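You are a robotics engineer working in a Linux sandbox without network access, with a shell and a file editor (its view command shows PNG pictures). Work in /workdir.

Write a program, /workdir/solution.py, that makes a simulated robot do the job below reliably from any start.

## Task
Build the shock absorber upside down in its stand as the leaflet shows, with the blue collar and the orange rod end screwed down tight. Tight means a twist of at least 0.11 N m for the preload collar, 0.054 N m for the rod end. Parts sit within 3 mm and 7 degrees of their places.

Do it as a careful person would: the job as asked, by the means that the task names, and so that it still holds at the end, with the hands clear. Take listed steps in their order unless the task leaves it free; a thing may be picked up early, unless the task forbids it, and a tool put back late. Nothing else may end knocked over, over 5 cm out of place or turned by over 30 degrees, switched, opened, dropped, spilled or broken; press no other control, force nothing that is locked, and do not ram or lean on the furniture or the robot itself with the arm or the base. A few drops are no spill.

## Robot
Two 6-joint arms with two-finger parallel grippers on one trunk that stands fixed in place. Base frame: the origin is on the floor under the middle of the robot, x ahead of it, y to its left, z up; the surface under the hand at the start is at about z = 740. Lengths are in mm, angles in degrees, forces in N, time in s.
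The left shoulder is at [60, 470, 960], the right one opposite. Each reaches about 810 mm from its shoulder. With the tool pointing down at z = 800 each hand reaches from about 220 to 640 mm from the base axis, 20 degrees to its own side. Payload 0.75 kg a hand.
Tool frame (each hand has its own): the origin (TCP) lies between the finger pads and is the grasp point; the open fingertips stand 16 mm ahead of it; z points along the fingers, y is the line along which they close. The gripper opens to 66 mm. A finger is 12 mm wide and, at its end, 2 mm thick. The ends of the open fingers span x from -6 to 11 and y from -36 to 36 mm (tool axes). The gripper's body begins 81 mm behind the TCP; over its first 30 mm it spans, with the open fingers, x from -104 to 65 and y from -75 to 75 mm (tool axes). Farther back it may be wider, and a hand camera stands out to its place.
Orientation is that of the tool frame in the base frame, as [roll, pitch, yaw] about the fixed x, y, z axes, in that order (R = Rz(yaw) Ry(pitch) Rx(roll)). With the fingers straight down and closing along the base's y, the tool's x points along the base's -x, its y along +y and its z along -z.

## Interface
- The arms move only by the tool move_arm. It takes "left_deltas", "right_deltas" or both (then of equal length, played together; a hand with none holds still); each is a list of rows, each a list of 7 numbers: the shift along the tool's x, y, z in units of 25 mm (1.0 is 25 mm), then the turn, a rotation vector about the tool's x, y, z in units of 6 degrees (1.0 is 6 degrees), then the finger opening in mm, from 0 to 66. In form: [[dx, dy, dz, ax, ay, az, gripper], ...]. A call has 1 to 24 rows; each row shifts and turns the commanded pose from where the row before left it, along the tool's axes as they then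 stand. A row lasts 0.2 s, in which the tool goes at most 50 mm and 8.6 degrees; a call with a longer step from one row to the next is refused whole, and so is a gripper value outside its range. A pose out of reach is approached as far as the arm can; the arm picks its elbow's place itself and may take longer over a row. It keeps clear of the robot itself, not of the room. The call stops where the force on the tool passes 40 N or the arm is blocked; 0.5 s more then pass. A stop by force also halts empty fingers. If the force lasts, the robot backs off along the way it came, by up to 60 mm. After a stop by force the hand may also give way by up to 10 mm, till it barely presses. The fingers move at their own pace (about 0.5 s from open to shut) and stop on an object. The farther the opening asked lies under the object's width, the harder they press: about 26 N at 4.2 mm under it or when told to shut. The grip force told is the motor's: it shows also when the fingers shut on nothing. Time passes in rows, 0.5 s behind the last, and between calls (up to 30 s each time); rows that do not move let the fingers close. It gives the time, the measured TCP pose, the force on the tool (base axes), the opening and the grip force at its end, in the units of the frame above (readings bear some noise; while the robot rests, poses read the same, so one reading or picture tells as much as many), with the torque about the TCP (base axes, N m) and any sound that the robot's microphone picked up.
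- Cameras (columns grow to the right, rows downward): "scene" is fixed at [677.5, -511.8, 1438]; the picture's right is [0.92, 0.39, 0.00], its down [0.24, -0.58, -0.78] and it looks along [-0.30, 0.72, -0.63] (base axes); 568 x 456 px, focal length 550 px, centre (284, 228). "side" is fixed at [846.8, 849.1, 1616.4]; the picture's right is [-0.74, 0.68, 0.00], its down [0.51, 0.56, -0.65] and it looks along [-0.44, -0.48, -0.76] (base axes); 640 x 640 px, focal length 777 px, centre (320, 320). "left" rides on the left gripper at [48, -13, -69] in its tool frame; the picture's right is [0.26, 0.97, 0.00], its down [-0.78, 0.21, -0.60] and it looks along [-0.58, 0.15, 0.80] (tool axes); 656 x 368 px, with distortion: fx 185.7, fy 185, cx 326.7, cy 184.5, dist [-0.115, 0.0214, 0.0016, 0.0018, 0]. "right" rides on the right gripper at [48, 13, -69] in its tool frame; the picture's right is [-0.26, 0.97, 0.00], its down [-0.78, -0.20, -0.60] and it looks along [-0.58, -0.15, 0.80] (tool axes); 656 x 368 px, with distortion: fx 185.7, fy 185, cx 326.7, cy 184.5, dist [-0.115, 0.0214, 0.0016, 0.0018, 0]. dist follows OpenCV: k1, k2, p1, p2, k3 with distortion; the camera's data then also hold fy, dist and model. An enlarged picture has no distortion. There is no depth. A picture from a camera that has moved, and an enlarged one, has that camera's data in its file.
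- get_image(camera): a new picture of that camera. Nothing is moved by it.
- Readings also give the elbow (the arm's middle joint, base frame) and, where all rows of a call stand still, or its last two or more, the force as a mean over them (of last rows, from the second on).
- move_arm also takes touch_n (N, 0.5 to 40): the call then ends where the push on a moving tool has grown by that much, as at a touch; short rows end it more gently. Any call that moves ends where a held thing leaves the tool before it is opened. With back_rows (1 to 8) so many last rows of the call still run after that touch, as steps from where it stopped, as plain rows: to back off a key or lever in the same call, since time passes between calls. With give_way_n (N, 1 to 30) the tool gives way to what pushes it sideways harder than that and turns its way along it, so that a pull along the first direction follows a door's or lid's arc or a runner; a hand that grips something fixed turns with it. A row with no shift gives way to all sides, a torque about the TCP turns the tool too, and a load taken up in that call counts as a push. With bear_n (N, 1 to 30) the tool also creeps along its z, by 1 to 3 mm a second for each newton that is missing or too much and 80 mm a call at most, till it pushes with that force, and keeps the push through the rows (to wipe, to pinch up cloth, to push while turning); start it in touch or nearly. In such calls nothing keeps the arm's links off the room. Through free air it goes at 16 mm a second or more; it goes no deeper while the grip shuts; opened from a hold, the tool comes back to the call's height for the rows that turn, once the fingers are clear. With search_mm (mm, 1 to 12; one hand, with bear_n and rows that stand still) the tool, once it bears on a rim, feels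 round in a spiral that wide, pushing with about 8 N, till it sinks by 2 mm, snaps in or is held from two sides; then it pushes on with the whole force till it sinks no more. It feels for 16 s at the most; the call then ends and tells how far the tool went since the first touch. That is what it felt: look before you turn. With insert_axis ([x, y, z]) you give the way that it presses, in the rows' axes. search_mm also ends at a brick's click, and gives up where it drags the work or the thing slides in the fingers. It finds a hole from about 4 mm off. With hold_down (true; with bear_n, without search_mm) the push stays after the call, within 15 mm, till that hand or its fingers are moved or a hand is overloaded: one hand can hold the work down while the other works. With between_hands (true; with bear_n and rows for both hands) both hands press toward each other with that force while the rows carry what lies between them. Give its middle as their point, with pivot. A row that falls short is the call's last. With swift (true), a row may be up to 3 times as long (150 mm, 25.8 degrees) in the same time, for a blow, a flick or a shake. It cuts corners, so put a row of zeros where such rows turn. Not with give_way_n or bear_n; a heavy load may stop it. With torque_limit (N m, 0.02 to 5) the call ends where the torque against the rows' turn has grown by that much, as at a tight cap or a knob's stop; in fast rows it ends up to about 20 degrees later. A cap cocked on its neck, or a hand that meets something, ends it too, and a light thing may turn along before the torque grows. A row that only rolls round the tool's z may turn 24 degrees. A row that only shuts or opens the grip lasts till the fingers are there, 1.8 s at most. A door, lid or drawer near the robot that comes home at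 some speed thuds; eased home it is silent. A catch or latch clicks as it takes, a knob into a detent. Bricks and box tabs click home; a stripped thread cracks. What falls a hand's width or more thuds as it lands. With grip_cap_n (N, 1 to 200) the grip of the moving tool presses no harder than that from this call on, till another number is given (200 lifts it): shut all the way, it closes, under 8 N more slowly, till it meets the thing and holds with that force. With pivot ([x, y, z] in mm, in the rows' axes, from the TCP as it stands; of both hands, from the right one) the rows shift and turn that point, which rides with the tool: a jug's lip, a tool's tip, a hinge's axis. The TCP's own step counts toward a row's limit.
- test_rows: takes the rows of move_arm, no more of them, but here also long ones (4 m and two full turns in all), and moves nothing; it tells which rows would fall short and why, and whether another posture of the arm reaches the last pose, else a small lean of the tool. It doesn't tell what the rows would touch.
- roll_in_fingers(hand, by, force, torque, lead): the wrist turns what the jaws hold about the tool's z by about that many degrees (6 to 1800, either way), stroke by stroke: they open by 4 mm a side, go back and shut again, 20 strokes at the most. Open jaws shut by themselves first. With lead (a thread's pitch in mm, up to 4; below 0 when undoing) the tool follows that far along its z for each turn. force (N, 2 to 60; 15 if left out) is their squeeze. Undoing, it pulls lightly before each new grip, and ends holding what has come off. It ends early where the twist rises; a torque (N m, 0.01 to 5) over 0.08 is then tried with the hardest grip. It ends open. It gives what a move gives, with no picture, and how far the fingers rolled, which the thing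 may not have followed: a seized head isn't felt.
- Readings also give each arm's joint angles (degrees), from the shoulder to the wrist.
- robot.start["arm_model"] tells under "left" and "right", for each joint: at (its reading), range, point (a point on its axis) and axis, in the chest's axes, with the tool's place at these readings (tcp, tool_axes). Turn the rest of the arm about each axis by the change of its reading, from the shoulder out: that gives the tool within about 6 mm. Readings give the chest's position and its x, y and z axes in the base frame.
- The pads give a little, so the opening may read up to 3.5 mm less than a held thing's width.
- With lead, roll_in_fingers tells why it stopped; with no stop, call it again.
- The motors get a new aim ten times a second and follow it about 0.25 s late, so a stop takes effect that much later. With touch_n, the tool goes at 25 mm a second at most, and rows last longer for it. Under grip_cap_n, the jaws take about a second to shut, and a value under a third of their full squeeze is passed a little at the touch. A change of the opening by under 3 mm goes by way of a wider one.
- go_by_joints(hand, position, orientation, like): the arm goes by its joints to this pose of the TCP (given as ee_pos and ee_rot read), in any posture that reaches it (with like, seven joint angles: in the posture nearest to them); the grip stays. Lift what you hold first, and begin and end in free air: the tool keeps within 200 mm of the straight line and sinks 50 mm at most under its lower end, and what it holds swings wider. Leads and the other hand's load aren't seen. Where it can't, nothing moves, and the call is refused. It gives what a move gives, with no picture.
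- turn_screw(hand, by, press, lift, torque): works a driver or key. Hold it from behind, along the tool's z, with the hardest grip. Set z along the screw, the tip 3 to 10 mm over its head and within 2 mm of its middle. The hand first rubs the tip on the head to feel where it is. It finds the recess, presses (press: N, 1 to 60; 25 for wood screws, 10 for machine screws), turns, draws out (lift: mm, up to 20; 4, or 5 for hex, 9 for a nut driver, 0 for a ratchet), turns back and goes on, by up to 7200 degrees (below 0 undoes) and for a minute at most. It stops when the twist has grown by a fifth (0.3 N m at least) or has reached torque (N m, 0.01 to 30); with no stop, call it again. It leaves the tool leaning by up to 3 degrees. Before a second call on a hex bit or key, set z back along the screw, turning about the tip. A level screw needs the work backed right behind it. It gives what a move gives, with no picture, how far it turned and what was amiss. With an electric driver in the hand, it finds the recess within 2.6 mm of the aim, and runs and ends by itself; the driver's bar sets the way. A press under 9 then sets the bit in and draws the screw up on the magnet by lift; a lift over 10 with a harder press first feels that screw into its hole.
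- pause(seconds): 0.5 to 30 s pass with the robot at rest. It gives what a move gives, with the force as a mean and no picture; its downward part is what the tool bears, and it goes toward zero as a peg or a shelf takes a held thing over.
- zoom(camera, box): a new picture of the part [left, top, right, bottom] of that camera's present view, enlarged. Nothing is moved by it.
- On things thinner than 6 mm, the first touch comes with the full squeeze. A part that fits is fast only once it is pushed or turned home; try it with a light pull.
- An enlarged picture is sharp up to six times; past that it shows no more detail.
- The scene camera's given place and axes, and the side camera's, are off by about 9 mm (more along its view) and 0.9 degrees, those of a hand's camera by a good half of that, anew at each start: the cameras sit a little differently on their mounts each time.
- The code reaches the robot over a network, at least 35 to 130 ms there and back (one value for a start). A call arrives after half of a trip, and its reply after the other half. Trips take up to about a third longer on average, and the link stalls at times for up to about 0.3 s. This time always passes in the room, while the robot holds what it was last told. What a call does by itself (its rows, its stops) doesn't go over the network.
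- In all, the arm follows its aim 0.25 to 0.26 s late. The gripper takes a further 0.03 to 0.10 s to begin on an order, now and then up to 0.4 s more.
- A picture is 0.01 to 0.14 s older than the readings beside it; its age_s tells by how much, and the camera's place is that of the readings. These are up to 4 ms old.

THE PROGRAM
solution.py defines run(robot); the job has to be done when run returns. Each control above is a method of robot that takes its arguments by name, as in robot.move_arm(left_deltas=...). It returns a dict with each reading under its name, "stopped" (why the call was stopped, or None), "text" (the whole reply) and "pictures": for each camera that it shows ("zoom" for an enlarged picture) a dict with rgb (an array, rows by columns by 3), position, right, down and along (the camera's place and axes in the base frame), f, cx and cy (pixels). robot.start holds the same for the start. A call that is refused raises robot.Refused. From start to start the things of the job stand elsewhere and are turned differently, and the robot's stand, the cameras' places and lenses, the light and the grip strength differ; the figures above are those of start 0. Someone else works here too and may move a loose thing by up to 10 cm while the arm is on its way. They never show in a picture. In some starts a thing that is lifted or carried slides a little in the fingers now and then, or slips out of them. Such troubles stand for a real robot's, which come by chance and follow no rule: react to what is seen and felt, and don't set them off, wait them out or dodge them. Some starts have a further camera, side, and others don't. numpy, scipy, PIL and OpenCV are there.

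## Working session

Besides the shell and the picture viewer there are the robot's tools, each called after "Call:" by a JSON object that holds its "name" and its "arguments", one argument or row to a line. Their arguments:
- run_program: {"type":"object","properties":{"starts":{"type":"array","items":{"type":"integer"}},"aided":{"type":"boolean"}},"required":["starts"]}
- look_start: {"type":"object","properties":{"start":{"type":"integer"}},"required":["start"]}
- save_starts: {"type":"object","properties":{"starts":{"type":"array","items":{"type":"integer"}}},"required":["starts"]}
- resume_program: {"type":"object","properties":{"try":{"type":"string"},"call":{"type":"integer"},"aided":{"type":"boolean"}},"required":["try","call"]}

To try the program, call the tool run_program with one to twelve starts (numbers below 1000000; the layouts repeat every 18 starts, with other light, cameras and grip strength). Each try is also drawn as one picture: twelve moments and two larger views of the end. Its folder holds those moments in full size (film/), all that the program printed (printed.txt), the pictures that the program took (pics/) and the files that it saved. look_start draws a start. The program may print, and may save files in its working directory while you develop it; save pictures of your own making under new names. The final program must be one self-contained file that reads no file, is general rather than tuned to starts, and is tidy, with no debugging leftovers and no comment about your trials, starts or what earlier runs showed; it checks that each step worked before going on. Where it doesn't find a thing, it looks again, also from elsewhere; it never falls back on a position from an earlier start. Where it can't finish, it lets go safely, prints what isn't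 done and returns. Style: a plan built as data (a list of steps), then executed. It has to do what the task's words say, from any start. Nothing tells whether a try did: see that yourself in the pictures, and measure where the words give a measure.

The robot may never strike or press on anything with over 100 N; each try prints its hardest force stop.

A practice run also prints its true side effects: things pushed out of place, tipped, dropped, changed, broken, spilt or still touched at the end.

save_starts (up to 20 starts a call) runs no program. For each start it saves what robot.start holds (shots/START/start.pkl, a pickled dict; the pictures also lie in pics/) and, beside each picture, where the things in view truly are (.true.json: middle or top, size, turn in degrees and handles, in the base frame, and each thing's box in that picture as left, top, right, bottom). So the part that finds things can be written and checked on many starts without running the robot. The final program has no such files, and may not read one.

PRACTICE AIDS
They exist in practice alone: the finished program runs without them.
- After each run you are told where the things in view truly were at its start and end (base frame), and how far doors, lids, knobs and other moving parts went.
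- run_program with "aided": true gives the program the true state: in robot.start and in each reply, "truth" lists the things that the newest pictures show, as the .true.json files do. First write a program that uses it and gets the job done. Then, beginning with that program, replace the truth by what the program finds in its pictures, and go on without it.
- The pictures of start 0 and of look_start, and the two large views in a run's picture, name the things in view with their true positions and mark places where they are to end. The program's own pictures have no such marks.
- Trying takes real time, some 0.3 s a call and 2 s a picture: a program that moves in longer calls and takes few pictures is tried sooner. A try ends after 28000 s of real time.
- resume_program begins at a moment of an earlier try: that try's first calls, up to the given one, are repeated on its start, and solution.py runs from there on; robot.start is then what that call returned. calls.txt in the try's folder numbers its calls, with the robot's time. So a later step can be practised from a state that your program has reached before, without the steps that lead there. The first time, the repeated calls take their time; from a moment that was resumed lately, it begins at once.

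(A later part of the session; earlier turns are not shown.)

```bash
cd /workdir; cat src/30_kin.py src/40_arm.py
```

```text
# -------------------------------------------------------------- kinematics

class Linkage:
    """An arm's geometry. Its angles: heading, upper arm, elbow, forearm roll, wrist, tool roll."""

    FLANGE = turn(Y, 90)

    def __init__(self, start, hand):
        model = start["arm_model"][hand]
        chest = np.round(start["chest position"])
        points = np.array(model["point"])
        self.shoulder = chest + points[1]
        self.upper, self.fore = norm(points[3] - points[1]), norm(points[5] - points[3])
        self.tool = norm(model["tcp"] - points[5])
        pose = shift(chest + model["tcp"])
        pose[:3, :3] = np.transpose(model["tool_axes"])
        used = [0, 1, 3, 4, 5, 6]
        zero = (self.angles(pose) - np.array(model["at"])[used]) * [0, 1, 1, 0, 1, 0]
        self.low, self.high = np.array(model["range"])[used].T + zero

    def joints(self, q):
        """The elbow's place and the tool's pose."""
        q = np.moveaxis(np.asarray(q, float), -1, 0)
        elbow = shift(self.shoulder) @ turn(Z, q[0]) @ turn(Y, q[1]) @ shift(X * self.upper)
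        wrist = elbow @ turn(Y, q[2]) @ shift(X * self.fore) @ turn(X, q[3]) @ turn(Y, q[4])
        return origin(elbow), wrist @ turn(X, q[5]) @ shift(X * self.tool) @ self.FLANGE

    def pose(self, q):
        return self.joints(q)[1]

    def angles(self, pose):
        """The angles for a pose, elbow up and wrist bent; out of reach the elbow is straight."""
        reach = origin(pose) - axis_of(pose) * self.tool - self.shoulder
        length = norm(reach)
        cosine = (length ** 2 - self.upper ** 2 - self.fore ** 2) / (2 * self.upper * self.fore)
        elbow = np.arccos(np.clip(cosine, -1, 1))
        raised = np.arctan2(self.fore * np.sin(elbow), self.upper + self.fore * np.cos(elbow))
        upper, elbow = np.degrees([-np.arcsin(reach[..., 2] / length) - raised, elbow])
        m = turn(Y, -upper - elbow) @ turn(Z, -heading(reach)) @ pose @ self.FLANGE.T
        wrist = np.degrees([np.arctan2(m[..., 1, 0], -m[..., 2, 0]), np.arccos(np.clip(m[..., 0, 0], -1, 1)),
                            np.arctan2(m[..., 0, 1], m[..., 0, 2])])
        return np.stack([heading(reach), upper, elbow, *wrist], -1)


def read_pose(reply, hand):
    pose = shift(reply[hand + "_ee_pos"])
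    pose[:3, :3] = Rotation.from_euler("xyz", reply[hand + "_ee_rot"], degrees=True).as_matrix()
    return pose


def camera_pose(picture):
    pose = shift(picture["position"])
    pose[:3, :3] = Rotation.from_matrix(np.c_[picture["right"], picture["down"], picture["along"]]).as_matrix()
    return pose


class Arm:
    """One arm: its calibration, its camera, and its motion through the play of its soft joints."""

    PLAY = np.array([0.16, 0.7, 0.45, 0.13, 0.18, 0.15])
    REACH = 597                 # from shoulder to wrist, with the elbow still a little bent
    HULL = np.vstack([np.linspace(*piece.corners[piece.edges.T], 6).reshape(-1, 3) for piece in gripper(45)])

    def __init__(self, robot, hand):
        self.robot, self.hand = robot, hand
        self.linkage = Linkage(robot.start, hand)
        self.side = np.sign(self.linkage.shoulder[1])
        self.lens = robot.start["pictures"][hand]
        self.told_mount = self.mount = inverse(read_pose(robot.start, hand)) @ camera_pose(self.lens)
        self.offsets = np.zeros(6)
        self.opening = 66.0
        self.load, self.load_pose = None, None
        self.snags = []         # tool poses that have given trouble
        self._read(robot.start)
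        self.command, self.play = self.reading, np.zeros(6)

    def _read(self, reply):
        pose = read_pose(reply, self.hand)
        self.reading = self.linkage.angles(pose)
        self.gap = reply[self.hand + "_finger_gap"]
        self.push = reply[self.hand + "_contact_force"][2]
        self.twist = -float(np.dot(reply[self.hand + "_ft_torque"], axis_of(pose)))

    @property
    def angles(self):
        return self.reading + self.offsets

    @property
    def pose(self):
        return self.linkage.pose(self.angles)

    def trim(self, rise):
        """Correct the calibration, the tool being so much higher than it was thought to be."""
        self.offsets = self.offsets + self.linkage.angles(shift(Z * rise) @ self.pose) - self.angles

    def distance(self, points):
        """How far points lie from the shoulder, seen from above."""
        return norm((points - self.linkage.shoulder)[..., :2])

    def trunk_gap(self, angles):
        """How far the hand stays from the zone round the robot's own platform, which it will not enter."""
        hull = carry(self.linkage.pose(angles - self.offsets), self.HULL)
        return np.maximum(hull[..., 0] - 188, hull[..., 2] - 848).min(-1)

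    def strain(self, angles):
        """How awkward postures are; infinite for those that the arm cannot take."""
        q, poses = angles - self.offsets, self.linkage.pose(angles)
        spare = np.minimum(q - self.linkage.low, self.linkage.high - q).min(-1)
        _, _, elbow, forearm, wrist, roll = np.moveaxis(q, -1, 0)
        cost = 3 * ramp(elbow, 45, 22) ** 2 + 3 * ramp(wrist, 40, 15) ** 2 + (forearm / 50) ** 2 + (roll / 150) ** 2
        cost += 3 * ramp(spare, 6, 2)
        for snag in self.snags:
            cost += 4 * (norm(origin(poses - snag)) < 50) * (norm(rotation_vector(poses @ inverse(snag))) < 25)
        return np.where((spare > 2) & (elbow > 15) & (wrist > 15) & (self.trunk_gap(angles) > 0), cost, np.inf)

    def stretch(self, poses):
        """The way from the shoulder to the wrist for tool poses."""
        return carry(poses, -Z * self.linkage.tool) - self.linkage.shoulder

    def raised(self, pose, height):
        """A pose lifted to a height, and drawn in as far as the arm's reach demands."""
        pose = shift(Z * max(0, height - origin(pose)[2])) @ pose
        stretch = self.stretch(pose)
        excess = norm(stretch[:2]) - np.sqrt(self.REACH ** 2 - stretch[2] ** 2)
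        return shift(-unit(stretch * [1, 1, 0]) * max(0, excess)) @ pose

    def reaching(self, poses):
        """Upright tool poses, leant about the pads by the few degrees that the arm's reach may demand."""
        stretch = self.stretch(poses)
        lean = np.clip(np.degrees((norm(stretch) - self.REACH) / self.linkage.tool), 0, 4)
        return turned_about(poses, carry(poses, Z * PAD_Z), unit(np.cross(stretch, Z)) * lean[..., None])

    def _send(self, commands, **options):
        """Play joint commands as rows. Gives the reason if the arm did not get to their end."""
        poses = self.linkage.pose(np.vstack([self.command, commands]))
        steps = inverse(poses[:-1]) @ poses[1:]
        rows = np.c_[origin(steps) / 25, rotation_vector(steps) / 6, np.full(len(steps), self.opening)].round(7)
        lag = self.command - self.reading
        for first in range(0, len(rows), 24):
            reply = self.robot.move_arm(**{self.hand + "_deltas": rows[first:first + 24].tolist()}, **options)
            self._read(reply)
            self.command = commands[min(first + 24, len(rows)) - 1]
            behind = norm(origin(self.linkage.pose(self.command) - read_pose(reply, self.hand)))
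            if reply["stopped"] or "out of reach" in reply["text"] or behind > 45:
                self.command, self.play = self.reading, np.zeros(6)
                return reply["stopped"] or "it fell short"
        self.play = self.play + self.command - self.reading - lag
        return None

    def follow(self, path):
        """Move through joint angles, leading each joint by its play."""
        start, last, play, commands = self.angles, self.angles, self.play, []
        for angles in path:
            moving = abs(angles - last) > 0.04
            play = np.where(moving, np.sign(angles - last) * self.PLAY, play)
            last = np.where(moving, angles, last)
            commands.append(self.command + angles - start + play - self.play)
        stopped = self._send(commands + commands[-1:] * 2)
        if stopped:
            if self.holds() or not self.load:
                self.snags.append(self.linkage.pose(path[-1]))
            raise Trouble(f"the {self.hand} arm was stopped: {stopped}")
        short = abs(path[-1] - start)[:5].max() < 3
        self.play = np.clip(play + short * (path[-1] - self.angles), -self.PLAY, self.PLAY)

    def move(self, goal, step=25.0):
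        """Move the tool straight to a pose."""
        start = self.pose
        rows = max(norm(origin(goal) - origin(start)) / step, norm(rotation_vector(goal @ inverse(start))) / 6)
        self.follow(self.linkage.angles(between(start, goal, np.linspace(0, 1, int(rows) + 2)[1:])))

    def rise(self, height, step=8.0):
        """Go straight up to a height; where the reach ends, lean a little and then draw in."""
        start = self.pose
        lifts = np.linspace(0, max(0, height - origin(start)[2]), int(abs(height - origin(start)[2]) / step) + 2)[1:]
        self.follow(self.linkage.angles(np.array([self.raised(self.reaching(shift(Z * lift) @ start), 0)
                                                  for lift in lifts])))

    def nudge(self, point, sideways, down=0.0):
        """Shift a point of the tool a little, sideways by the joints with least play. Gives how high it is left."""
        angles = self.linkage.angles(shift(-down * Z) @ self.pose)
        fine = np.eye(6)[[0, 4]]
        rates = (carry(self.linkage.pose(angles + 0.1 * fine), point) - carry(self.linkage.pose(angles), point)) * 10
        angles = angles + np.clip(np.linalg.solve(rates[:, :2].T, sideways[:2]), -1.5, 1.5) @ fine
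        self.follow(np.linspace(self.angles, angles, 3 + int(abs(down) / 4))[1:])
        return (carry(self.pose, point) - carry(self.linkage.pose(angles), point))[2]

    def settle(self, goal, point, tolerance=1.0):
        """Correct until a point of the tool is where the pose goal has it."""
        for _ in range(8):
            error = carry(goal, point) - carry(self.pose, point)
            if abs(error[2]) > 1.2 * tolerance or norm(error[:2]) > 3 * tolerance:
                self.move(goal, 4)
            elif norm(error[:2]) > tolerance:
                self.nudge(point, error)
            else:
                return

    def lower(self, point, line, height, step, tolerance):
        """Lower a point of the tool along the z axis of the pose line. Gives whether it got to the height."""
        pressed, waited = 0.0, 0
        for _ in range(60):
            here = carry(self.pose, point)
            error = origin(line) + axis_of(line) * (here - origin(line))[2] / axis_of(line)[2] - here
            aside = norm(error) > tolerance and waited < (5 if pressed < 2 else 2)
            stalled = pressed > np.interp(self.push, [7, 8, 13], [8, 2, 0.5])
            if stalled or (here[2] < height + 0.5 and not aside):
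                break
            waited = waited + 1 if aside else 0
            down = 0.0 if aside else np.clip(here[2] - height, 1.2, step)
            pressed = max(0.0, pressed + self.nudge(point, error * (norm(error) > 0.4 * tolerance), down) - 0.1 * down)
        play, reached = self.play, carry(self.pose, point)[2] < height + 1.5
        self.bear(min(self.push, 2))
        self.play = play
        return reached

    def drag(self, way):
        """Pull what the fingers hold along the bench, then take the strain off the arm."""
        goal, lag, play = shift(way) @ self.pose, self.command - self.reading, self.play
        for _ in range(6):
            if origin(goal - self.pose) @ unit(way) > 2:
                self.move(between(self.pose, goal, [0.7])[0], 4)
        self._send([self.reading + lag])
        self.play = play

    def bear(self, force):
        """Rest the tool on what is under it with so many N; each mm of aim adds about one."""
        for _ in range(4):
            missing = np.clip(force - self.push, -12, 8)
            if abs(missing) < 2:
                break
            self._send([self.linkage.angles(shift(-missing * Z) @ self.linkage.pose(self.command))])

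    def roll(self, angle, rate, **options):
        """Turn the tool about its own axis, by rate degrees a row."""
        shares = np.linspace(0, 1, int(abs(angle) / rate) + 2)[1:]
        return self._send(self.command + np.outer(shares, np.eye(6)[5] * angle), **options)

    def grip(self, opening):
        self.opening = float(np.clip(opening, 0, 66))
        self._send([self.command])

    def holds(self):
        """Whether the shut fingers stand as wide as their load is."""
        return self.load is not None and -3.8 < self.gap - HANDLING[self.load].width(inverse(self.load_pose)) < 1.2

    def blinds(self):
        return [(self.load.shape, self.pose @ self.load_pose)] if self.load else []

    def release(self, room=20.0):
        self.load = self.load_pose = None
        self.grip(self.gap + room)

    def view(self, box):
        picture = self.robot.zoom(camera=self.hand, box=[int(edge) for edge in box])["pictures"]["zoom"]
        self.reading = self.linkage.angles(camera_pose(picture) @ inverse(self.told_mount))
        return View(picture, self.pose @ self.mount, [(fingers(self.gap), self.pose)])

    def find_mount(self):
        """Find the camera's true pose on the hand from the outlines of the fingers."""
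        sights = []
        for opening in (24, 45, 66):
            self.grip(opening)
            view = self.view((207, 90, 447, 230))
            view.camera, view.blinds = np.eye(4), []
            sights.append((view, fingers(self.gap)))
        shifts = grid(range(-18, 19, 3), range(-18, 19, 3), range(-27, 28, 3))
        tool = inverse(self.told_mount)
        tool = shift(shifts[np.argmax(sum(view.likeness(shape, tool, shifts) for view, shape in sights))]) @ tool
        tool = fit(sights, tool, np.array([8, 8, 8, 0.7, 0.7, 0.7]), tool, 3)
        self.mount = inverse(tool)
        return np.mean([view.agreement(shape, tool) for view, shape in sights]) > 0.6

    def look(self, points, margin):
        """A view that takes in these points and so many mm around them."""
        around = (np.reshape(points, (-1, 1, 3)) + margin * np.vstack([np.eye(3), -np.eye(3)])).reshape(-1, 3)
        local = carry(inverse(self.pose @ self.mount), around)
        flat = local[:, :2] / np.maximum(local[:, 2:], 0.4 * norm(local)[:, None])
        squared = (flat ** 2).sum(1, keepdims=True)
        bent = flat * (1 + self.lens["dist"][0] * squared + self.lens["dist"][1] * squared ** 2)
        pixels = bent * self.lens["f"] + [self.lens["cx"], self.lens["cy"]]
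        size = np.array(self.lens["rgb"].shape[1::-1])
        low, high = np.clip([pixels.min(0), pixels.max(0)], 0, size)
        half = np.clip((high - low) / 2, 55, 170)
        middle = np.clip((low + high) / 2, half, size - half)
        return self.view(np.r_[middle - half, middle + half])


def calibrate(sightings):
    """Set the arms' joint offsets from sightings (arm, kind, tool pose, seen pose) of things flat on the bench."""
    arms = list(dict.fromkeys(sighting[0] for sighting in sightings))
    records = [(arm, kind, arm.linkage.angles(tool) - arm.offsets, inverse(tool) @ seen)
               for arm, kind, tool, seen in sightings]

    def residuals(x, scale):
        offsets = dict(zip(arms, x.reshape(-1, 6)))
        misfits = [x / 2.5]
        for landmark in dict.fromkeys(record[1] for record in records):
            poses = np.array([arm.linkage.pose(reading + offsets[arm]) @ local
                              for arm, kind, reading, local in records if kind is landmark])
            free = np.c_[origin(poses)[:, :2], 2 * wrap(yaw_of(poses) - yaw_of(poses[0]), 180)]
            known = np.c_[(origin(poses)[:, 2] - TABLE) / 2, 1.5 * np.degrees(axis_of(poses)[:, :2])]
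            misfits.append(2 * scale * softened(np.c_[free - free.mean(0), known], scale).ravel())
        return np.concatenate(misfits)

    x = np.concatenate([arm.offsets for arm in arms])
    for scale in (30, 4, 1):
        x = least_squares(residuals, x, args=(scale,), max_nfev=15).x
    for arm, offsets in zip(arms, x.reshape(-1, 6)):
        arm.offsets = offsets
```

```bash
cd /workdir; cat src/60_job.py
```

```text
# --------------------------------------------------------------------- job

# Where a hand looks out from, above everything on the bench: x, y to its own side, lean, and yaw to that side.
LOOKOUTS = ((300, 150, 0, -15), (380, 110, 5, -15), (430, 130, 15, -15))
TURNED_LOOKOUTS = ((390, 95, 0, 30), (440, 170, 0, -100))
FAR_LOOKOUTS = ((260, 330, 0, 0), (450, 330, 10, 0), (500, 220, 25, -30), (440, 170, 0, 150))
OVER_SHOCK = TABLE + 175
PARKED = (295, 380, 0, -25)
TILES = ((137, 0, 347, 180), (307, 0, 517, 180))
WIDE = (137, 0, 517, 210)
NEARBY = grid(range(-8, 9), range(-8, 9), [0]) * 1.5
GLIMPSED, SEEN, CLEARLY_SEEN = 0.2, 0.35, 0.55
# The shifts (x, y) and turns with which a part is offered to its place, one after the other.
FEELING_FOR_SHAFT = ((0, 0, 0), (0, 0, 0), (1.5, 0, 0), (-1.5, 0, 0), (0, 1.5, 0), (0, -1.5, 0))
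FEELING_FOR_SLOT = ((0, 0, 0), (0, 0, 8), (0, 0, -8), (0, 0, 16), (0, 0, -16)) + FEELING_FOR_SHAFT[2:]


def lookout(arm, x, y, lean, yaw, height=1045):
    return shift([x, arm.side * y, height]) @ turn(Z, arm.side * yaw) @ turn(Y, -lean) @ DOWN


class Job:
    def __init__(self, robot):
        self.arms = [Arm(robot, hand) for hand in ("left", "right")]
        self.bench = Bench()
        self.places = self.bench.places
        self.stand_slid = False
        self.turned = {}
        self.free_twists = [0.03]   # read while a thread ran freely: the wrist's own friction

    # ---- moving about

    def travel(self, arm, goal):
        """Take an arm to a pose, with the other one out of the way."""
        for other in self.arms:
            if other is not arm:
                self.park(other)
        arm.follow(self.bench.route(arm, goal))

    def park(self, arm):
        goal = lookout(arm, *PARKED, height=1090)
        if norm(origin(arm.pose) - origin(goal)) > 30:
            arm.follow(self.bench.route(arm, goal))

    def raise_hands(self):
        for arm in self.arms:
            arm.rise(1060, 25)

    def let_go(self):
        for arm in self.arms:
            if arm.load:
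                self.set_down(arm)

    def withdraw(self):
        for arm in self.arms:
            self.park(arm)

    # ---- looking

    def calibrate(self):
        sightings = []
        for arm in self.arms:
            mounted, before = False, len(sightings)
            for where in LOOKOUTS[::-1] + TURNED_LOOKOUTS:
                self.travel(arm, lookout(arm, *where))
                mounted = mounted or arm.find_mount()
                wide = arm.view(WIDE)
                for kind in (STAND, HOLDER) if mounted else ():
                    sure, pose = spot(wide, kind)
                    if sure > GLIMPSED:
                        view = arm.look(carry(pose, kind.corners()), 8)
                        sure, pose = refine(view, kind, [pose], np.array([10, 10, 10, 4, 4, 4]))
                    if sure > CLEARLY_SEEN:
                        sightings.append((arm, kind, arm.pose, pose))
            if len(sightings) < before + 2:
                raise Trouble(f"the {arm.hand} camera saw too little of the stand and the holder")
        calibrate(sightings)

    def survey(self, *wanted):
        """Find all loose things; where a wanted one is missing, look from farther afield too."""
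        loose = [kind for kind in (STAND, HOLDER, LEAFLET, BODY, SPRING, COLLAR, ROD_END, SEAT, BUMP_STOP)
                 if kind not in self.bench.built and (kind in PARTS or kind not in self.places)]
        views = []
        for lookouts in (LOOKOUTS, TURNED_LOOKOUTS + FAR_LOOKOUTS):
            for arm in sorted(self.arms, key=lambda arm: abs(origin(arm.pose)[1])):
                arm.opening = 66
                for where in lookouts:
                    self.travel(arm, lookout(arm, *where))
                    views += [arm.view(box) for box in TILES]
            for kind in loose:
                self.places.pop(kind, None)
            missing = [kind for kind in loose if not self.recognise(kind, views) and kind in (wanted or loose)]
            if not missing:
                break
        self.bench.chart([view.behind(self.bench.blinds()) for view in views])
        if missing:
            raise Trouble("cannot find the " + ", ".join(kind.name for kind in missing))
        self.bench.builder = min(self.arms, key=lambda arm: arm.distance(origin(self.places[STAND])))

    def recognise(self, kind, views):
        """Note where a thing shows best in these views. Gives whether it shows at all."""
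        def allowed(point):
            return on_bench(point) and not (kind is COLLAR and self.bench.over(STAND, point, -22))

        blinds = self.bench.blinds(kind) if kind in PARTS else []
        sure, pose = ranked(spot(view.behind(blinds), kind, allowed) for view in views)[0]
        if sure > SEEN:
            self.places[kind] = self.bench.rested(kind, pose) if kind in PARTS else levelled(pose)
        return sure > SEEN

    def examine(self, arm, kind, any_way_up=False):
        """Measure a loose thing from close by. Gives how far it is from how it was thought to lie."""
        old = self.places[kind]
        upright = angle_between(axis_of(old), Z) < 5
        view = arm.look(carry(old, kind.corners()), 14).behind(self.bench.blinds(kind))
        guesses, spread = [old], np.array([5, 5, 0.3, 0.3, 0.3, 8 * (kind is not BODY)])
        if any_way_up:
            middle = kind.middle(old)
            guesses += [shift([*middle[:2], self.bench.floor(middle)]) @ pose for pose in kind.attitudes(True)]
        if kind is BODY and not upright:
            guesses = old @ turn(Z, np.arange(0, 180, 20))
        if any_way_up or not upright:
            spread = np.array([5, 5, 1, 5, 5, 15])
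        sure, pose = refine(view, kind, guesses, spread, shifts=NEARBY)
        if sure > SEEN:
            self.places[kind] = self.bench.rested(kind, pose) if any_way_up else pose
            tilt = angle_between(axis_of(self.places[kind]), axis_of(old))
            return max(norm(kind.middle(pose) - kind.middle(old)), abs(wrap(tilt, 180 if kind.reversible else 360)) / 2)
        if not self.recognise(kind, [arm.view(WIDE)]):
            if kind in PARTS:
                del self.places[kind]
            raise Trouble(f"the {kind.name} is not where it was")
        return np.inf

    def examine_stand(self, arm):
        """Measure the stand, and so the shock in it, from where this arm is. Gives how far it has moved."""
        old = levelled(self.places[STAND])
        blinds, spread = self.bench.blinds() + arm.blinds(), np.array([5, 5, 3, 0.03, 0.03, 10])
        view = arm.look(carry(old, STAND.corners()), 10).behind(blinds)
        sure, pose = refine(view, STAND, [old], spread, 4, NEARBY)
        if sure < CLEARLY_SEEN:
            elsewhere, guess = spot(arm.look(carry(old, STAND.corners()), 110).behind(arm.blinds()), STAND)
            if elsewhere > GLIMPSED:
                view = arm.look(carry(guess, STAND.corners()), 10).behind(arm.blinds())
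                sure, pose = ranked([(sure, pose), refine(view, STAND, [levelled(guess)], spread, 4, NEARBY)])[0]
        if sure < SEEN:
            raise Trouble("the stand is not where it was")
        moved = pose @ inverse(self.places[STAND])
        for kind in (STAND, *self.bench.built):
            self.places[kind] = moved @ self.places[kind]
        return norm(origin(pose - old)[:2])

    def examine_shaft(self, arm):
        """Measure how the body leans in its slot."""
        body = self.bench.seated(BODY)
        view = arm.look(carry(body, BODY.corners()), 8).behind(self.bench.blinds(BODY) + arm.blinds())
        self.places[BODY] = fit([(view, BODY.shape[1:])], body, np.array([0.1, 0.1, 0.1, 0.2, 0.2, 0]), body, 1.5)

    def examine_load(self, arm):
        """Measure how the held part sits in the fingers. Gives by how many degrees it has swung in them."""
        kind = arm.load
        if not arm.holds():
            raise Trouble(f"the {kind.name} has slipped from the fingers")
        held, pad = arm.pose @ arm.load_pose, carry(arm.pose, HANDLING[kind].pad())
        view = arm.look(carry(held, kind.corners()), 8).behind(self.bench.blinds(kind))
        plumb = arm.pose @ turn(Y, heading(-arm.pose[2, [2, 0]]))
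        if arm.gap > 10:
            spread, slides = [2, 0.1, 2, 0.1, 3, 0.1], grid(range(-5, 6), [0], range(-5, 10))
            guesses = [turned_about(held, pad, plumb[:3, 1] * angle) for angle in range(-30, 31, 10)]
        elif kind in self.places:   # a narrow gap shows only one edge: trust the height while the part stands,
            spread, slides, guesses = [2, 0.05, 0, 0, 0, 0], np.outer(range(-3, 4), X), [held]
        else:                       # and from then on take it to slide straight down
            spread, slides, guesses = [0, 0.05, 2, 0, 0, 0], np.outer(range(-3, 10), Z), [held]
        sure, pose = refine(view, kind, [held], np.array(spread), 1.5, axes=plumb)
        if sure < CLEARLY_SEEN or len(guesses) == 1:
            _, guess = refine(view, kind, guesses, np.array(spread), 2, slides @ plumb[:3, :3].T, plumb)
            if guess is not None:
                surer, guess = refine(view, kind, [guess], np.array(spread), 1.5, axes=plumb)
                if surer > sure + 0.1:
                    sure, pose = surer, guess
        if sure > 0.3:
            arm.load_pose = inverse(arm.pose) @ pose
        return angle_between(axis_of(held), axis_of(arm.pose @ arm.load_pose))

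    def examine_mounted(self, arm, kind, heights):
        """Look for a part on the shock, about these heights over its place. Gives whether it is there."""
        seated = self.bench.seated(kind)
        guesses = seated @ shift(np.outer(heights, Z))
        view = arm.look(carry(guesses, kind.corners()), 10).behind(self.bench.blinds(kind))
        if kind is BODY:
            view.blinds.append((STAND.shape, self.places[STAND]))
        if kind is ROD_END:
            guesses = [guess @ turn(Z, yaw) for guess in guesses for yaw in kind.yaws]
        sure, pose = refine(view, kind, guesses, np.array([0.5, 0.5, 2, 0.5, 0.5, 15 * (kind is ROD_END)]))
        there = sure > SEEN and norm(origin(inverse(seated) @ pose)[:2]) < 4
        if there:
            self.places[kind] = pose
        return there

    def inspect(self, kind):
        """Look for a part on the shock, from several sides if need be. Gives its height over its place, or None."""
        arm = self.bench.builder
        heights = [HANDLING[kind].thread]
        for viewpoint in self.bench.viewpoints():
            self.travel(arm, viewpoint)
            self.examine_stand(arm)
            if self.examine_mounted(arm, kind, heights):
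                return origin(inverse(self.bench.seated(kind)) @ self.places[kind])[2]
            heights = np.arange(0, self.bench.way_in(kind) + 5, 5)
        return None

    # ---- taking and putting

    def choose_grasp(self, kind):
        """Take a part straight to its place where that is easy; else have either arm set it down handier first."""
        bench, handling = self.bench, HANDLING[kind]
        if kind is STAND:
            return bench.grasp(bench.builder, kind, lambda *_: (None, np.zeros(1)), 0, handling.lean)
        best = min((bench.grasp(arm, kind, bench.mounting_costs, 0, handling.lean)
                    for arm in (self.arms if kind is BODY else [bench.builder])), key=lambda grasp: grasp.cost)
        detour = 7 + min(10, bench.mounting_costs(bench.builder, kind, handling.grips(0)[:1])[1].min())
        for least_lean, most_lean in ((0, 60), (75, 145), (155, 180))[kind is BODY:]:
            if best.cost < (np.inf if least_lean else detour + 1):
                break
            for arm in self.arms:
                grasp = bench.grasp(arm, kind, bench.resting_costs, least_lean, most_lean)
                if grasp.cost + detour < best.cost:
                    best = replace(grasp, cost=grasp.cost + detour, direct=False)
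        return best

    def approach(self, kind):
        """Bring open fingers close over a thing that has been seen twice in the same place."""
        moved = np.inf
        for _ in range(8):
            grasp = self.choose_grasp(kind)
            if grasp.arm is None:
                raise Trouble(f"no hand can get at the {kind.name}")
            arm, self.places[kind] = grasp.arm, grasp.place
            arm.opening = float(HANDLING[kind].width(grasp.grip)) + 14
            self.travel(arm, backed(grasp.place @ grasp.grip, 90))
            if moved > 20:
                moved = self.examine(arm, kind, kind not in (STAND, BODY))
                if kind is BODY:
                    self.align_with_holder(arm)
                continue
            arm.move(backed(grasp.place @ grasp.grip, 28))
            moved = self.examine(arm, kind, kind.may_lean())
            if moved < 5:
                return grasp
        raise Trouble(f"the {kind.name} does not stay put")

    def align_with_holder(self, arm):
        """A body standing in the holder hides its tab, which lies along the holder."""
        body = self.places[BODY]
        if axis_of(body)[2] > 0.9:
            holder = shift((origin(body) - carry(self.places[HOLDER], HOLDER.patch)) * [1, 1, 0]) @ self.places[HOLDER]
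            view = arm.look(carry(holder, HOLDER.corners()), 14).behind(self.bench.blinds())
            sure, pose = refine(view, HOLDER, [holder], np.array([5, 5, 0.3, 0.3, 0.3, 8]))
            self.places[HOLDER] = pose if sure > SEEN else holder
            if sure < SEEN:
                self.recognise(HOLDER, [arm.view(WIDE)])
            self.places[BODY] = shift(origin(body)) @ turn(Z, yaw_of(self.places[HOLDER]))

    def take(self, kind):
        """Grip a thing where it lies."""
        grasp = self.approach(kind)
        arm, pad = grasp.arm, HANDLING[kind].pad()

        def goal():
            place = self.places[kind]
            if len(kind.yaws) == 1:
                place = shift(kind.middle(place) - kind.middle(grasp.place)) @ grasp.place
            return place @ grasp.grip

        arm.settle(backed(goal(), 18), pad, 2)
        arm.move(backed(goal(), 5), 6)
        arm.settle(goal(), pad)
        if self.examine(arm, kind) > 5:
            raise Trouble(f"the {kind.name} has moved")
        arm.settle(goal(), pad)
        held = inverse(arm.pose) @ goal() @ inverse(grasp.grip)
        held[1, 3] = inverse(grasp.grip)[1, 3]
        arm.grip(0)
        arm.load, arm.load_pose = kind, held
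        if not arm.holds():
            arm.snags.append(arm.pose)
            raise Trouble(f"the fingers missed the {kind.name}")
        return grasp

    def lift(self, arm):
        """Lift a part just gripped. Seen where it still stands, it also tells the hand's true height."""
        kind = arm.load
        self.examine_load(arm)
        place = self.bench.lifted_from = self.places.pop(kind)
        if axis_of(place)[2] > 0.99:
            arm.trim(0.6 * np.clip(carry(place - arm.pose @ arm.load_pose, Z * HANDLING[kind].hold)[2], -4, 4))
        start, foot = arm.pose, origin(arm.load_pose)
        for height in (6, 12, 18) if kind is BODY else ():
            arm.nudge(foot, carry(start, foot) - carry(arm.pose, foot), (origin(arm.pose) - origin(start))[2] - height)
        arm.move(arm.raised(start, origin(start)[2] + 35), 10)
        self.examine_load(arm)

    def set_down(self, arm):
        """Put the held part on a bare spot."""
        kind = arm.load
        for _ in range(5):
            grip = inverse(arm.load_pose)
            targets, costs = self.bench.resting_costs(arm, kind, np.array([grip, backed(grip, 4)]))
            if np.isinf(costs.min()):
                break
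            target = targets[(costs + [0, 10]).min(1).argmin()]
            self.travel(arm, shift(Z * 30) @ target @ inverse(arm.load_pose))
            if self.examine_load(arm) > 5:
                continue
            arm.move(shift(Z * 12) @ target @ inverse(arm.load_pose), 8)
            arm.lower(origin(arm.load_pose), shift(origin(target)), origin(target)[2] - 0.5, 3, 5)
            if origin(arm.pose @ arm.load_pose)[2] < origin(target)[2] + 5:
                arm.release(14)
                self.places[kind] = levelled(target) if axis_of(target)[2] > 0.5 else target
                arm.move(backed(arm.pose, 50), 12)
                return
            self.bench.room = np.minimum(self.bench.room, norm(self.bench.CELLS - origin(target)) - 20)
            arm.rise(origin(arm.pose)[2] + 30)
        raise Trouble(f"the {kind.name} cannot be set down as it is held")

    def hover(self, arm):
        """Bring the held part over its place and measure both. Gives the turn in which it can go in, if any."""
        kind, bench = arm.load, self.bench
        for _ in range(4):
            targets, costs = bench.mounting_costs(arm, kind, inverse(arm.load_pose)[None])
            if np.isinf(costs.min()) or angle_between(axis_of(arm.load_pose), -Z) > HANDLING[kind].lean * 1.3 + 5:
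                break
            target = targets[costs.argmin()]
            spin = inverse(bench.seated(kind)) @ target
            goal = hovering(target @ inverse(arm.load_pose), bench.way_in(kind) + 18)
            self.travel(arm, arm.raised(goal, 0))
            swung, moved = self.examine_load(arm), self.examine_stand(arm)
            if swung < 6 and moved < 15:
                return spin
        return None

    def insert(self, arm):
        """Lower the held part into its place and let go of it there; feel about for it if need be."""
        kind, thread, way_in = arm.load, HANDLING[arm.load].thread, self.bench.way_in(arm.load)

        def held():
            return inverse(self.bench.seated(kind)) @ arm.pose @ arm.load_pose

        def lower(height, step, tolerance):
            line = self.bench.seated(kind) @ shift([x, y, 0])
            return arm.lower(origin(arm.load_pose), line, origin(line)[2] + height, step, tolerance)

        for x, y, yaw in FEELING_FOR_SLOT if kind is BODY else FEELING_FOR_SHAFT:
            spin = self.hover(arm)
            if spin is None:
                break
            if kind is not BODY:
                self.examine_shaft(arm)
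            entry = self.bench.seated(kind) @ shift(Z * (way_in + 12)) @ spin @ turn(Z, yaw)
            arm.move(arm.reaching(entry @ inverse(arm.load_pose)), 8)
            lower(way_in + 5, 4, 1.5)
            if self.examine_load(arm) < 6 and origin(held())[2] > way_in:
                if lower(way_in - 4, 2.5, 0.6) and lower(thread + 6, 8, 2):
                    lower(thread + 0.5, 3, 1.2)
                self.examine_load(arm)
            if origin(held())[2] < thread + 2.5 and norm(origin(held())[:2]) < 4:
                self.leave(arm)
                return
            arm.rise(origin(arm.pose)[2] + way_in + 14 - origin(held())[2])
        if kind is not BODY:
            self.set_down(arm)
        raise Trouble(f"the {kind.name} does not go into its place")

    def leave(self, arm):
        """Let go of a part that is in its place; the rod end is first given a start on its thread."""
        kind = arm.load
        self.turned[kind] = 90 * (kind is ROD_END)
        if self.turned[kind]:
            arm.bear(7)
            arm.roll(self.turned[kind], 12)
        arm.bear(min(arm.push, 1))
        arm.release()
        arm.move(arm.reaching(backed(arm.pose, 30)), 10)
        arm.rise(OVER_SHOCK, 20)

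    def come_down(self, kind):
        """Bring the builder's open fingers down over a part on the shock."""
        arm = self.bench.builder
        arm.opening = HANDLING[kind].opening()
        for _ in range(3):
            self.travel(arm, arm.raised(self.bench.stroke(kind)[0], OVER_SHOCK))
            if self.examine_stand(arm) < 8:
                arm.move(arm.reaching(backed(self.bench.stroke(kind)[0], 12)), 15)
                return
        raise Trouble("the stand does not stay put")

    def grip_mounted(self, kind, tool):
        """Grip a part on the shock, with the hand turned like the pose tool."""
        arm, handling = self.bench.builder, HANDLING[kind]
        arm.roll(arm.linkage.angles(tool)[5] - arm.angles[5], 22)
        self.examine_stand(arm)
        self.examine_mounted(arm, kind, [origin(inverse(self.bench.seated(kind)) @ self.places[kind])[2]])
        tools = self.bench.rolling_costs(kind, self.places[kind])[0]
        arm.settle(shift(origin(tools[0]) - origin(tool)) @ tool, handling.pad() * Z, 1.2)
        arm.grip(0)
        if not -3.8 < arm.gap - handling.width(inverse(self.places[kind]) @ arm.pose) < 1.2:
            raise Trouble(f"the fingers missed the {kind.name}")

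    def pull_off(self, kind):
        """Take a part that has stuck too high off the shock again."""
        arm = self.bench.builder
        self.come_down(kind)
        self.grip_mounted(kind, self.bench.stroke(kind)[0])
        arm.load, arm.load_pose = kind, inverse(arm.pose) @ self.places.pop(kind)
        arm.rise(OVER_SHOCK + HANDLING[kind].hold)

    # ---- the steps

    def position_stand(self):
        """Slide the stand a little if the builder lacks the reach or the room to screw where it is."""
        if self.stand_slid or not self.bench.stand_shift().any():
            return
        arm = self.take(STAND).arm
        self.stand_slid = True
        arm.drag(self.bench.stand_shift())
        self.places[STAND] = levelled(arm.pose @ arm.load_pose)
        arm.release(30)
        arm.move(arm.raised(backed(arm.pose, 80), 0), 12)
        self.examine_stand(arm)

    def mount(self, kind):
        """Bring a part to its place on the shock and see that it is there."""
        for _ in range(10):
            holding = [arm for arm in self.arms if arm.load is kind]
            if holding:
                self.insert(holding[0])
                continue
            if kind not in self.places or self.bench.over(STAND, kind.middle(self.places[kind]), -30):
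                self.places.pop(kind, None)
                height = self.inspect(kind)
                if height is None:
                    self.survey(kind)
                elif height > HANDLING[kind].thread + 4:
                    self.pull_off(kind)
                else:
                    self.bench.built.append(kind)
                    return
                continue
            grasp = self.take(kind)
            self.lift(grasp.arm)
            if not grasp.direct:
                self.set_down(grasp.arm)
        raise Trouble(f"the {kind.name} is still not in its place")

    def tighten(self, kind):
        """Screw a part down, stroke by stroke, until it is tight."""
        arm, handling = self.bench.builder, HANDLING[kind]
        self.come_down(kind)
        resisted = 0
        for _ in range(40):
            to_go = handling.winding() - self.turned.setdefault(kind, 0)
            if to_go < -1080:
                break
            tool, length = self.bench.stroke(kind)
            self.grip_mounted(kind, tool)
            first, across = arm.angles[5], 90 * round((yaw_of(self.places[kind]) - yaw_of(arm.pose)) / 90)
            self.run_down(arm, first + min(length, to_go - 50))
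            resisted = resisted + 1 if self.pull_tight(arm, handling, first + length) else 0
            self.turned[kind] += arm.angles[5] - first
            self.places[kind] = self.places[kind] @ turn(Z, yaw_of(arm.pose) + across - yaw_of(self.places[kind]))
            arm.bear(1)
            arm.grip(handling.opening())
            early = self.turned[kind] < handling.winding() - 150
            if resisted >= (2 if early else 1):
                arm.rise(OVER_SHOCK, 15)
                return
        raise Trouble(f"the {kind.name} turns without getting tight")

    def run_down(self, arm, last):
        """Turn a part briskly along the free stretch of its thread, up to the tool roll last."""
        arm.bear(6)
        while arm.angles[5] < last - 3:
            if arm.roll(min(110, last - arm.angles[5]), 16, torque_limit=0.15):
                return
            self.free_twists.append(arm.twist)

    def pull_tight(self, arm, handling, last):
        """Turn a part gently up to the tool roll last, holding the stand down. Gives whether it became tight."""
        yaw, lowest, twists = yaw_of(self.places[STAND]), origin(arm.pose)[2] - 4, [0]
        while arm.angles[5] < last - 3 and (len(twists) < 6 or origin(arm.pose)[2] > lowest):
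            arm.bear(max(arm.push, handling.press))
            arm.roll(min(3 if twists[-1] > 0.4 * handling.twist else 8, last - arm.angles[5]), 11)
            twists.append(arm.twist - np.median(self.free_twists))
            if min(twists[-2:]) > handling.twist or twists[-1] > handling.twist + 0.1:
                return True
            if twists[-1] > 0.4 * handling.twist or len(twists) % 3 == 0:
                self.examine_stand(arm)
                if wrap(yaw - yaw_of(self.places[STAND])) > 5:
                    return True
        return False

    def look_over(self):
        height = self.inspect(ROD_END)
        if height is None or abs(height) > 3:
            raise Trouble("the rod end is not seen in its place")

    def recover(self):
        """After a trouble, open fingers that hold no loose part, and lift the hands clear."""
        for arm in self.arms:
            if arm.opening == 0 and (arm.load is STAND or not arm.holds()):
                arm.bear(min(arm.push, 2))
                arm.release(max(14, 40 - arm.gap))
            height = OVER_SHOCK + (HANDLING[arm.load].hold if arm.load else 0)
            if origin(arm.pose)[2] < height - 10:
                arm.rise(height, 12)


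@dataclass(frozen=True)
class Step:
    what: str
    action: object
    arguments: tuple = ()
    tries: int = 6


PLAN = [
    Step("raise the hands", Job.raise_hands),
    Step("calibrate cameras and arms", Job.calibrate, tries=2),
    Step("find the things", Job.survey, tries=2),
    Step("bring the stand within reach", Job.position_stand),
    Step("put the shock body into the stand", Job.mount, (BODY,)),
    Step("put the preload collar on", Job.mount, (COLLAR,)),
    Step("screw the preload collar tight", Job.tighten, (COLLAR,)),
    Step("put the bump stop on", Job.mount, (BUMP_STOP,)),
    Step("put the coil spring on", Job.mount, (SPRING,)),
    Step("put the spring seat on", Job.mount, (SEAT,)),
    Step("put the rod end on", Job.mount, (ROD_END,)),
    Step("screw the rod end tight", Job.tighten, (ROD_END,)),
    Step("look the finished shock over", Job.look_over, tries=2),
    Step("take the hands clear", Job.withdraw),
]
WIND_DOWN = [
    Step("put down what is held", Job.let_go, tries=2),
    Step("take the hands clear", Job.withdraw, tries=2),
]


def perform(robot, job, step):
    """Try a step until it works. Gives whether it did."""
    for attempt in range(step.tries + 1):
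        try:
            if attempt:
                job.recover()
            if attempt < step.tries:
                step.action(job, *step.arguments)
                return True
        except (Trouble, robot.Refused) as trouble:
            print(f"{step.what}: {trouble}")
    return False


def run(robot):
    job = Job(robot)
    for number, step in enumerate(PLAN):
        if not perform(robot, job, step):
            for last_step in WIND_DOWN:
                perform(robot, job, last_step)
            print("Not done: " + "; ".join(step.what for step in PLAN[number:]))
            return
    print("The shock absorber is built.")
```

```bash
cd /workdir; cat src/20_vision.py
```

```text
# ------------------------------------------------------------------ vision

def ramp(value, low, high):
    return np.clip((value - low) / (high - low), 0, 1)


def sample(image, pixels):
    return cv2.remap(image, pixels.astype(np.float32), None, cv2.INTER_LINEAR, borderMode=cv2.BORDER_REPLICATE)


# Colours by log(red / green), log(green / blue) and lightness, all against the table's.
COLOURS = {
    "blue": lambda r, y, light: ramp(-r - y, 0.25, 0.55),
    "red": lambda r, y, light: ramp(r - abs(y), 0.2, 0.5),
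    "orange": lambda r, y, light: ramp(r, 0.25, 0.45) * ramp(y, 0.15, 0.35),
    "yellow": lambda r, y, light: ramp(y - 2 * abs(r), 0.06, 0.2),
    "cream": lambda r, y, light: ramp(y, 0.02, 0.1) * ramp(y, 0.35, 0.22) * ramp(abs(r - 0.04), 0.16, 0.08),
    "bench": lambda r, y, light: ramp(light, 0.4, 0.55) * ramp(abs(r) + abs(y), 0.3, 0.2),
    "dark": lambda r, y, light: ramp(-np.log(light), 0, 2) * ramp(abs(r + y), 0.6, 0.3),
    "grey": lambda r, y, light: ramp(-np.log(light), 0, 2) * ramp(abs(r + y), 0.6, 0.3) * ramp(light, 0.25, 0.4),
}


class View:
    """An enlarged picture, with its camera's pose and the blinds (shape, pose) that hide part of it."""

    def __init__(self, picture, camera, blinds=()):
        self.camera = camera
        self.blinds = list(blinds)
        self.focal = picture["f"]
        self.centre = np.array([picture["cx"], picture["cy"]]) - 0.5
        rgb = picture["rgb"].astype(np.float32) + 6
        self.size = np.array(rgb.shape[1::-1])
        soft = cv2.GaussianBlur(rgb, (0, 0), 1.2)
        white = self._white(soft[::4, ::4].reshape(-1, 3))
        self.plain = cv2.GaussianBlur(rgb, (0, 0), 0.8) / white
        self.tones = np.sqrt(self.plain)
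        red, green, blue = np.moveaxis(np.log(soft / white), 2, 0)
        self._hues = red - green, green - blue, (soft / white).mean(2)
        self._colours = {}

    @staticmethod
    def _white(pixels):
        """The colour of the table, taken from the light and nearly grey pixels."""
        tint = pixels.max(1) / pixels.min(1)
        grey = pixels[tint <= max(1.3, np.percentile(tint, 20))]
        light = grey.mean(1)
        level = np.percentile(light, 80)
        plain = grey[(light > 0.6 * level) & (grey.max(1) < 252)]
        cast = np.median(unit(plain if len(plain) > 50 else grey), 0)
        return (cast / cast.mean() * level).astype(np.float32)

    def behind(self, blinds):
        """The same view with further blinds."""
        view = copy(self)
        view.blinds = self.blinds + list(blinds)
        return view

    def colour(self, name):
        """How much each pixel has the named colour, from 0 to 1."""
        if name not in self._colours:
            image = COLOURS[name](*self._hues).astype(np.float32)
            if name == "yellow":  # close the gaps between the spring's coils
                width = int(self.focal / 60) * 2 + 1
                disc = cv2.getStructuringElement(cv2.MORPH_ELLIPSE, (width, width))
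                image = cv2.morphologyEx(image, cv2.MORPH_CLOSE, disc)
            self._colours[name] = image
        return self._colours[name]

    def project(self, points):
        local = (points - origin(self.camera)) @ self.camera[:3, :3]
        return local[..., :2] / np.maximum(local[..., 2:], 1) * self.focal + self.centre

    def scale(self, point):
        """Pixels per mm at a point."""
        return self.focal / max((point - origin(self.camera)) @ axis_of(self.camera), 30)

    def point(self, pixels, height):
        """The points at this height that the pixels show."""
        flat = (pixels - self.centre) / self.focal
        rays = flat @ self.camera[:3, :2].T + axis_of(self.camera)
        return origin(self.camera) + rays * (height - origin(self.camera)[2]) / np.minimum(rays[..., 2:], -1e-3)

    def patches(self, colour, radius, height):
        """The points at this height where a patch of a colour shows, the clearest first."""
        small = cv2.resize(self.colour(colour), None, fx=0.25, fy=0.25, interpolation=cv2.INTER_AREA)
        size = radius * self.scale(self.point(self.size / 2, height)) / 4
        peaks = cv2.GaussianBlur(small, (0, 0), 0.65 * size) - cv2.GaussianBlur(small, (0, 0), 1.4 * size)
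        rows, columns = np.nonzero((peaks == maximum_filter(peaks, int(size) + 3)) & (peaks > 0.05))
        order = np.argsort(-peaks[rows, columns])
        points = self.point(np.c_[columns, rows][order] * 4 + 1.5, height)
        return points[self.shows(points)]

    def shows(self, points):
        pixels = self.project(points)
        seen = ((pixels > 3) & (pixels < self.size - 4)).all(1)
        for shape, pose in self.blinds:
            back = inverse(pose)
            local, eye = carry(back, points), carry(back, origin(self.camera))
            rays = unit(local - eye)
            for piece in shape:
                near = seen & ((rays @ (piece.middle - eye)) ** 2 > norm(piece.middle - eye) ** 2 - piece.span ** 2)
                if near.any():
                    seen[near] = ~piece.hides(local[near], eye, 0.4)
        return seen

    def outline(self, shape, pose, spacing=3.0):
        """For each piece, samples of its visible outline: own points, pixels and outward normals."""
        eye = carry(inverse(pose), origin(self.camera))
        for piece in shape:
            ends = piece.outline(eye)
            if not len(ends):
                continue
            span = np.diff(self.project(carry(pose, ends)), axis=1)[:, 0]
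            total = np.r_[0, np.cumsum(np.minimum(norm(span), 1000))]
            at = np.arange(spacing / 2, total[-1], spacing)
            k = np.searchsorted(total, at) - 1
            share = ((at - total[k]) / np.diff(total)[k])[:, None]
            points = ends[k, 0] * (1 - share) + ends[k, 1] * share
            seen = self.shows(carry(pose, points))
            for other in shape:
                if other is not piece:
                    seen &= ~other.hides(points, eye)
            if seen.any():
                pixels = self.project(carry(pose, points[seen]))
                normals = unit(span[k[seen], ::-1]) * [1, -1]
                outward = ((pixels - self.project(carry(pose, piece.middle))) * normals).sum(1)
                yield piece, points[seen], pixels, normals * np.sign(outward)[:, None]

    def likeness(self, shape, pose, shifts, reach=2.0):
        """For each shift of a pose, how much more the shape's colours show inside its outline than outside."""
        total, count = np.zeros(len(shifts)), 6
        scale = self.scale(origin(pose))
        for piece, points, _, normals in self.outline(shape, pose, max(3.0, scale * reach / 2)):
            if piece.colour:
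                pixels = self.project(carry(pose, points) + shifts[:, None])
                for step in np.array([-1.5, -1.0, -0.5, 0.5, 1.0, 1.5]) * reach * scale:
                    total -= np.sign(step) * sample(self.colour(piece.colour), pixels + step * normals).sum(1) / 3
                count += len(points)
        return total / count

    def edges(self, shape, pose, window):
        """Seek the picture's edge across each sample of a shape's outline.

        Gives the samples in the shape's frame, and for each its normal in the
        picture, the edge's pixel, how clear that edge is, and its say in a
        vote, in which a small piece counts for more than its length.
        """
        steps = np.arange(-window - 2, window + 3)
        found = [(np.zeros((0, 3)), np.zeros((0, 2)), np.zeros((0, 2)), np.zeros(0), np.zeros(0))]
        for piece, points, pixels, normals in self.outline(shape, pose):
            lines = pixels[:, None] + steps[:, None] * normals[:, None]
            along = normals[:, None, ::-1] * [1, -1]

            def slope(image):
                profile = sum(sample(image, lines + side * along) for side in (-1, 0, 1))
                return (profile[:, :-2] - profile[:, 2:]) / 3

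            contrast, clarity = norm(slope(self.plain)), norm(slope(self.tones))
            fading = slope(self.colour(piece.colour)) if piece.colour else np.zeros(clarity.shape)
            contrast, clarity = (np.hypot(each, 0.15 * np.maximum(fading, 0)) for each in (contrast, clarity))
            appeal = (np.minimum(clarity, 0.15) + 0.1 * clarity) * (1 + np.clip(6 * fading, -0.7, 2))
            peak = (contrast[:, 1:-1] >= contrast[:, :-2]) & (contrast[:, 1:-1] >= contrast[:, 2:])
            best = np.argmax(peak * appeal[:, 1:-1] * np.exp(-0.5 * (steps[2:-2] / window) ** 2), 1)
            rows = np.arange(len(best))
            a, b, c = (contrast[rows, best + i] for i in range(3))
            offset = steps[best + 2] + 0.5 * np.clip((a - c) / (a - 2 * b + c - 1e-9), -1, 1)
            weights = peak[rows, best] * ramp(clarity[rows, best + 1], 0.02, 0.08)
            say = np.full(len(points), (len(points) + 10) ** -0.5)
            found.append((points, normals, pixels + offset[:, None] * normals, weights, say))
        return [np.concatenate(column) for column in zip(*found)]

    def misses(self, edges, pose):
        """By how many pixels the samples of a shape at pose miss their edges."""
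        points, normals, pixels = edges[:3]
        return ((self.project(carry(pose, points)) - pixels) * normals).sum(1)

    def agreement(self, shape, pose):
        """The share of a shape's visible outline that the picture bears out."""
        tolerance = max(1.3, 0.35 * self.scale(origin(pose)))
        edges = self.edges(shape, pose, int(round(2.5 * tolerance)))
        borne_out = ramp(abs(self.misses(edges, pose)), 1.6 * tolerance, 0.4 * tolerance) * ramp(edges[3], 0, 0.3)
        return borne_out @ edges[4] / (edges[4].sum() + 0.5)


def softened(misses, scale):
    """Residuals under a Cauchy loss."""
    return np.sign(misses) * np.sqrt(np.log1p((misses / scale) ** 2))


def fit(sights, pose, spread, about, slack=2.0):
    """Fit a pose to sights (view, shape), starting up to slack mm off.

    spread tells how far pose may be off, along and around the axes of the frame about.
    """
    rest = inverse(about) @ pose

    def moved(x):
        step = np.eye(4)
        step[:3, 3] = (x * spread)[:3]
        step[:3, :3] = cv2.Rodrigues(np.radians(x * spread)[3:])[0]
        return about @ step @ rest

    def residuals(x):
        now = moved(x)
        return np.concatenate([x] + [0.6 * edges[3] * softened(view.misses(edges, now), 0.2 * window)
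                                     for view, edges, window in matches])

    x = np.zeros(6)
    for stage in np.linspace(1, 0, 6):
        matches = []
        for view, shape in sights:
            window = int(round(2.4 * max(1.5, slack * view.scale(origin(pose)) / 2.4) ** stage))
            matches.append((view, view.edges(shape, moved(x), window), window))
        x = least_squares(residuals, x, method="lm", max_nfev=60).x
    return moved(x)


def grid(*ranges):
    return np.array(list(product(*ranges)), float)


def ranked(findings):
    """Pairs of a score and a pose, the best first."""
    return sorted(findings, key=lambda finding: -finding[0])


def on_bench(point):
    return 150 < point[0] < 680 and abs(point[1]) < 700


def merit(view, kind, pose):
    """From 0 to 1, how surely a picture shows a thing at this pose."""
    likeness = view.likeness(kind.shape, pose, np.zeros((1, 3)), 1.2)[0] / kind.contrast
    return view.agreement(kind.shape, pose) * ramp(likeness, 0.1, 0.85)


def spot(view, kind, allowed=on_bench):
    """The best (merit, pose) for a thing that rests on the bench, anywhere in a picture."""
    reach = np.clip(kind.radius / 5, 1.5, 3.0)
    shifts = grid(range(-4, 5), range(-4, 5), [0]) * reach
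    guesses = []
    for patch in [p for p in view.patches(kind.colour, kind.patch_radius, TABLE + kind.patch[2]) if allowed(p)][:7]:
        tried = []
        for pose in kind.attitudes():
            middle = carry(pose, kind.patch)
            pose = shift(view.point(view.project(patch), TABLE + 2 + middle[2]) - middle) @ pose
            likeness = view.likeness(kind.shape, pose, shifts, reach)
            tried.append((likeness.max() / kind.contrast, shift(shifts[likeness.argmax()]) @ pose))
        guesses += [(min(likeness, 1) - 0.05 * rank, pose) for rank, (likeness, pose) in enumerate(ranked(tried))]
    guesses = ranked(guesses)
    likely = [pose for likeness, pose in guesses[:6] if likeness > max(0.25, 0.55 * guesses[0][0])]
    tilt = 12 if kind.may_lean() else 3
    sure, pose = refine(view, kind, likely, np.array([8, 8, 4, tilt, tilt, 10]), 1.5 * reach)
    coloured = np.vstack([piece.corners for piece in kind.shape if piece.colour])
    return sure and sure * ramp(view.shows(carry(pose, coloured)).mean(), 0.2, 0.7), pose


def refine(view, kind, guesses, spread, slack=2.0, shifts=np.zeros((1, 3)), axes=np.eye(4)):
    """The best (merit, pose) to be had from these guesses, each first shifted to where its colours are."""
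    found = [(0.0, None)]
    for pose in guesses:
        likeness = view.likeness(kind.shape, pose, shifts) / kind.contrast - 0.003 * norm(shifts)
        pose = shift(shifts[likeness.argmax()]) @ pose
        about = shift(kind.middle(pose) - origin(axes)) @ axes
        pose = fit([(view, kind.shape)], pose, spread, about, slack)
        found.append((merit(view, kind, pose), pose))
    return ranked(found)[0]
```

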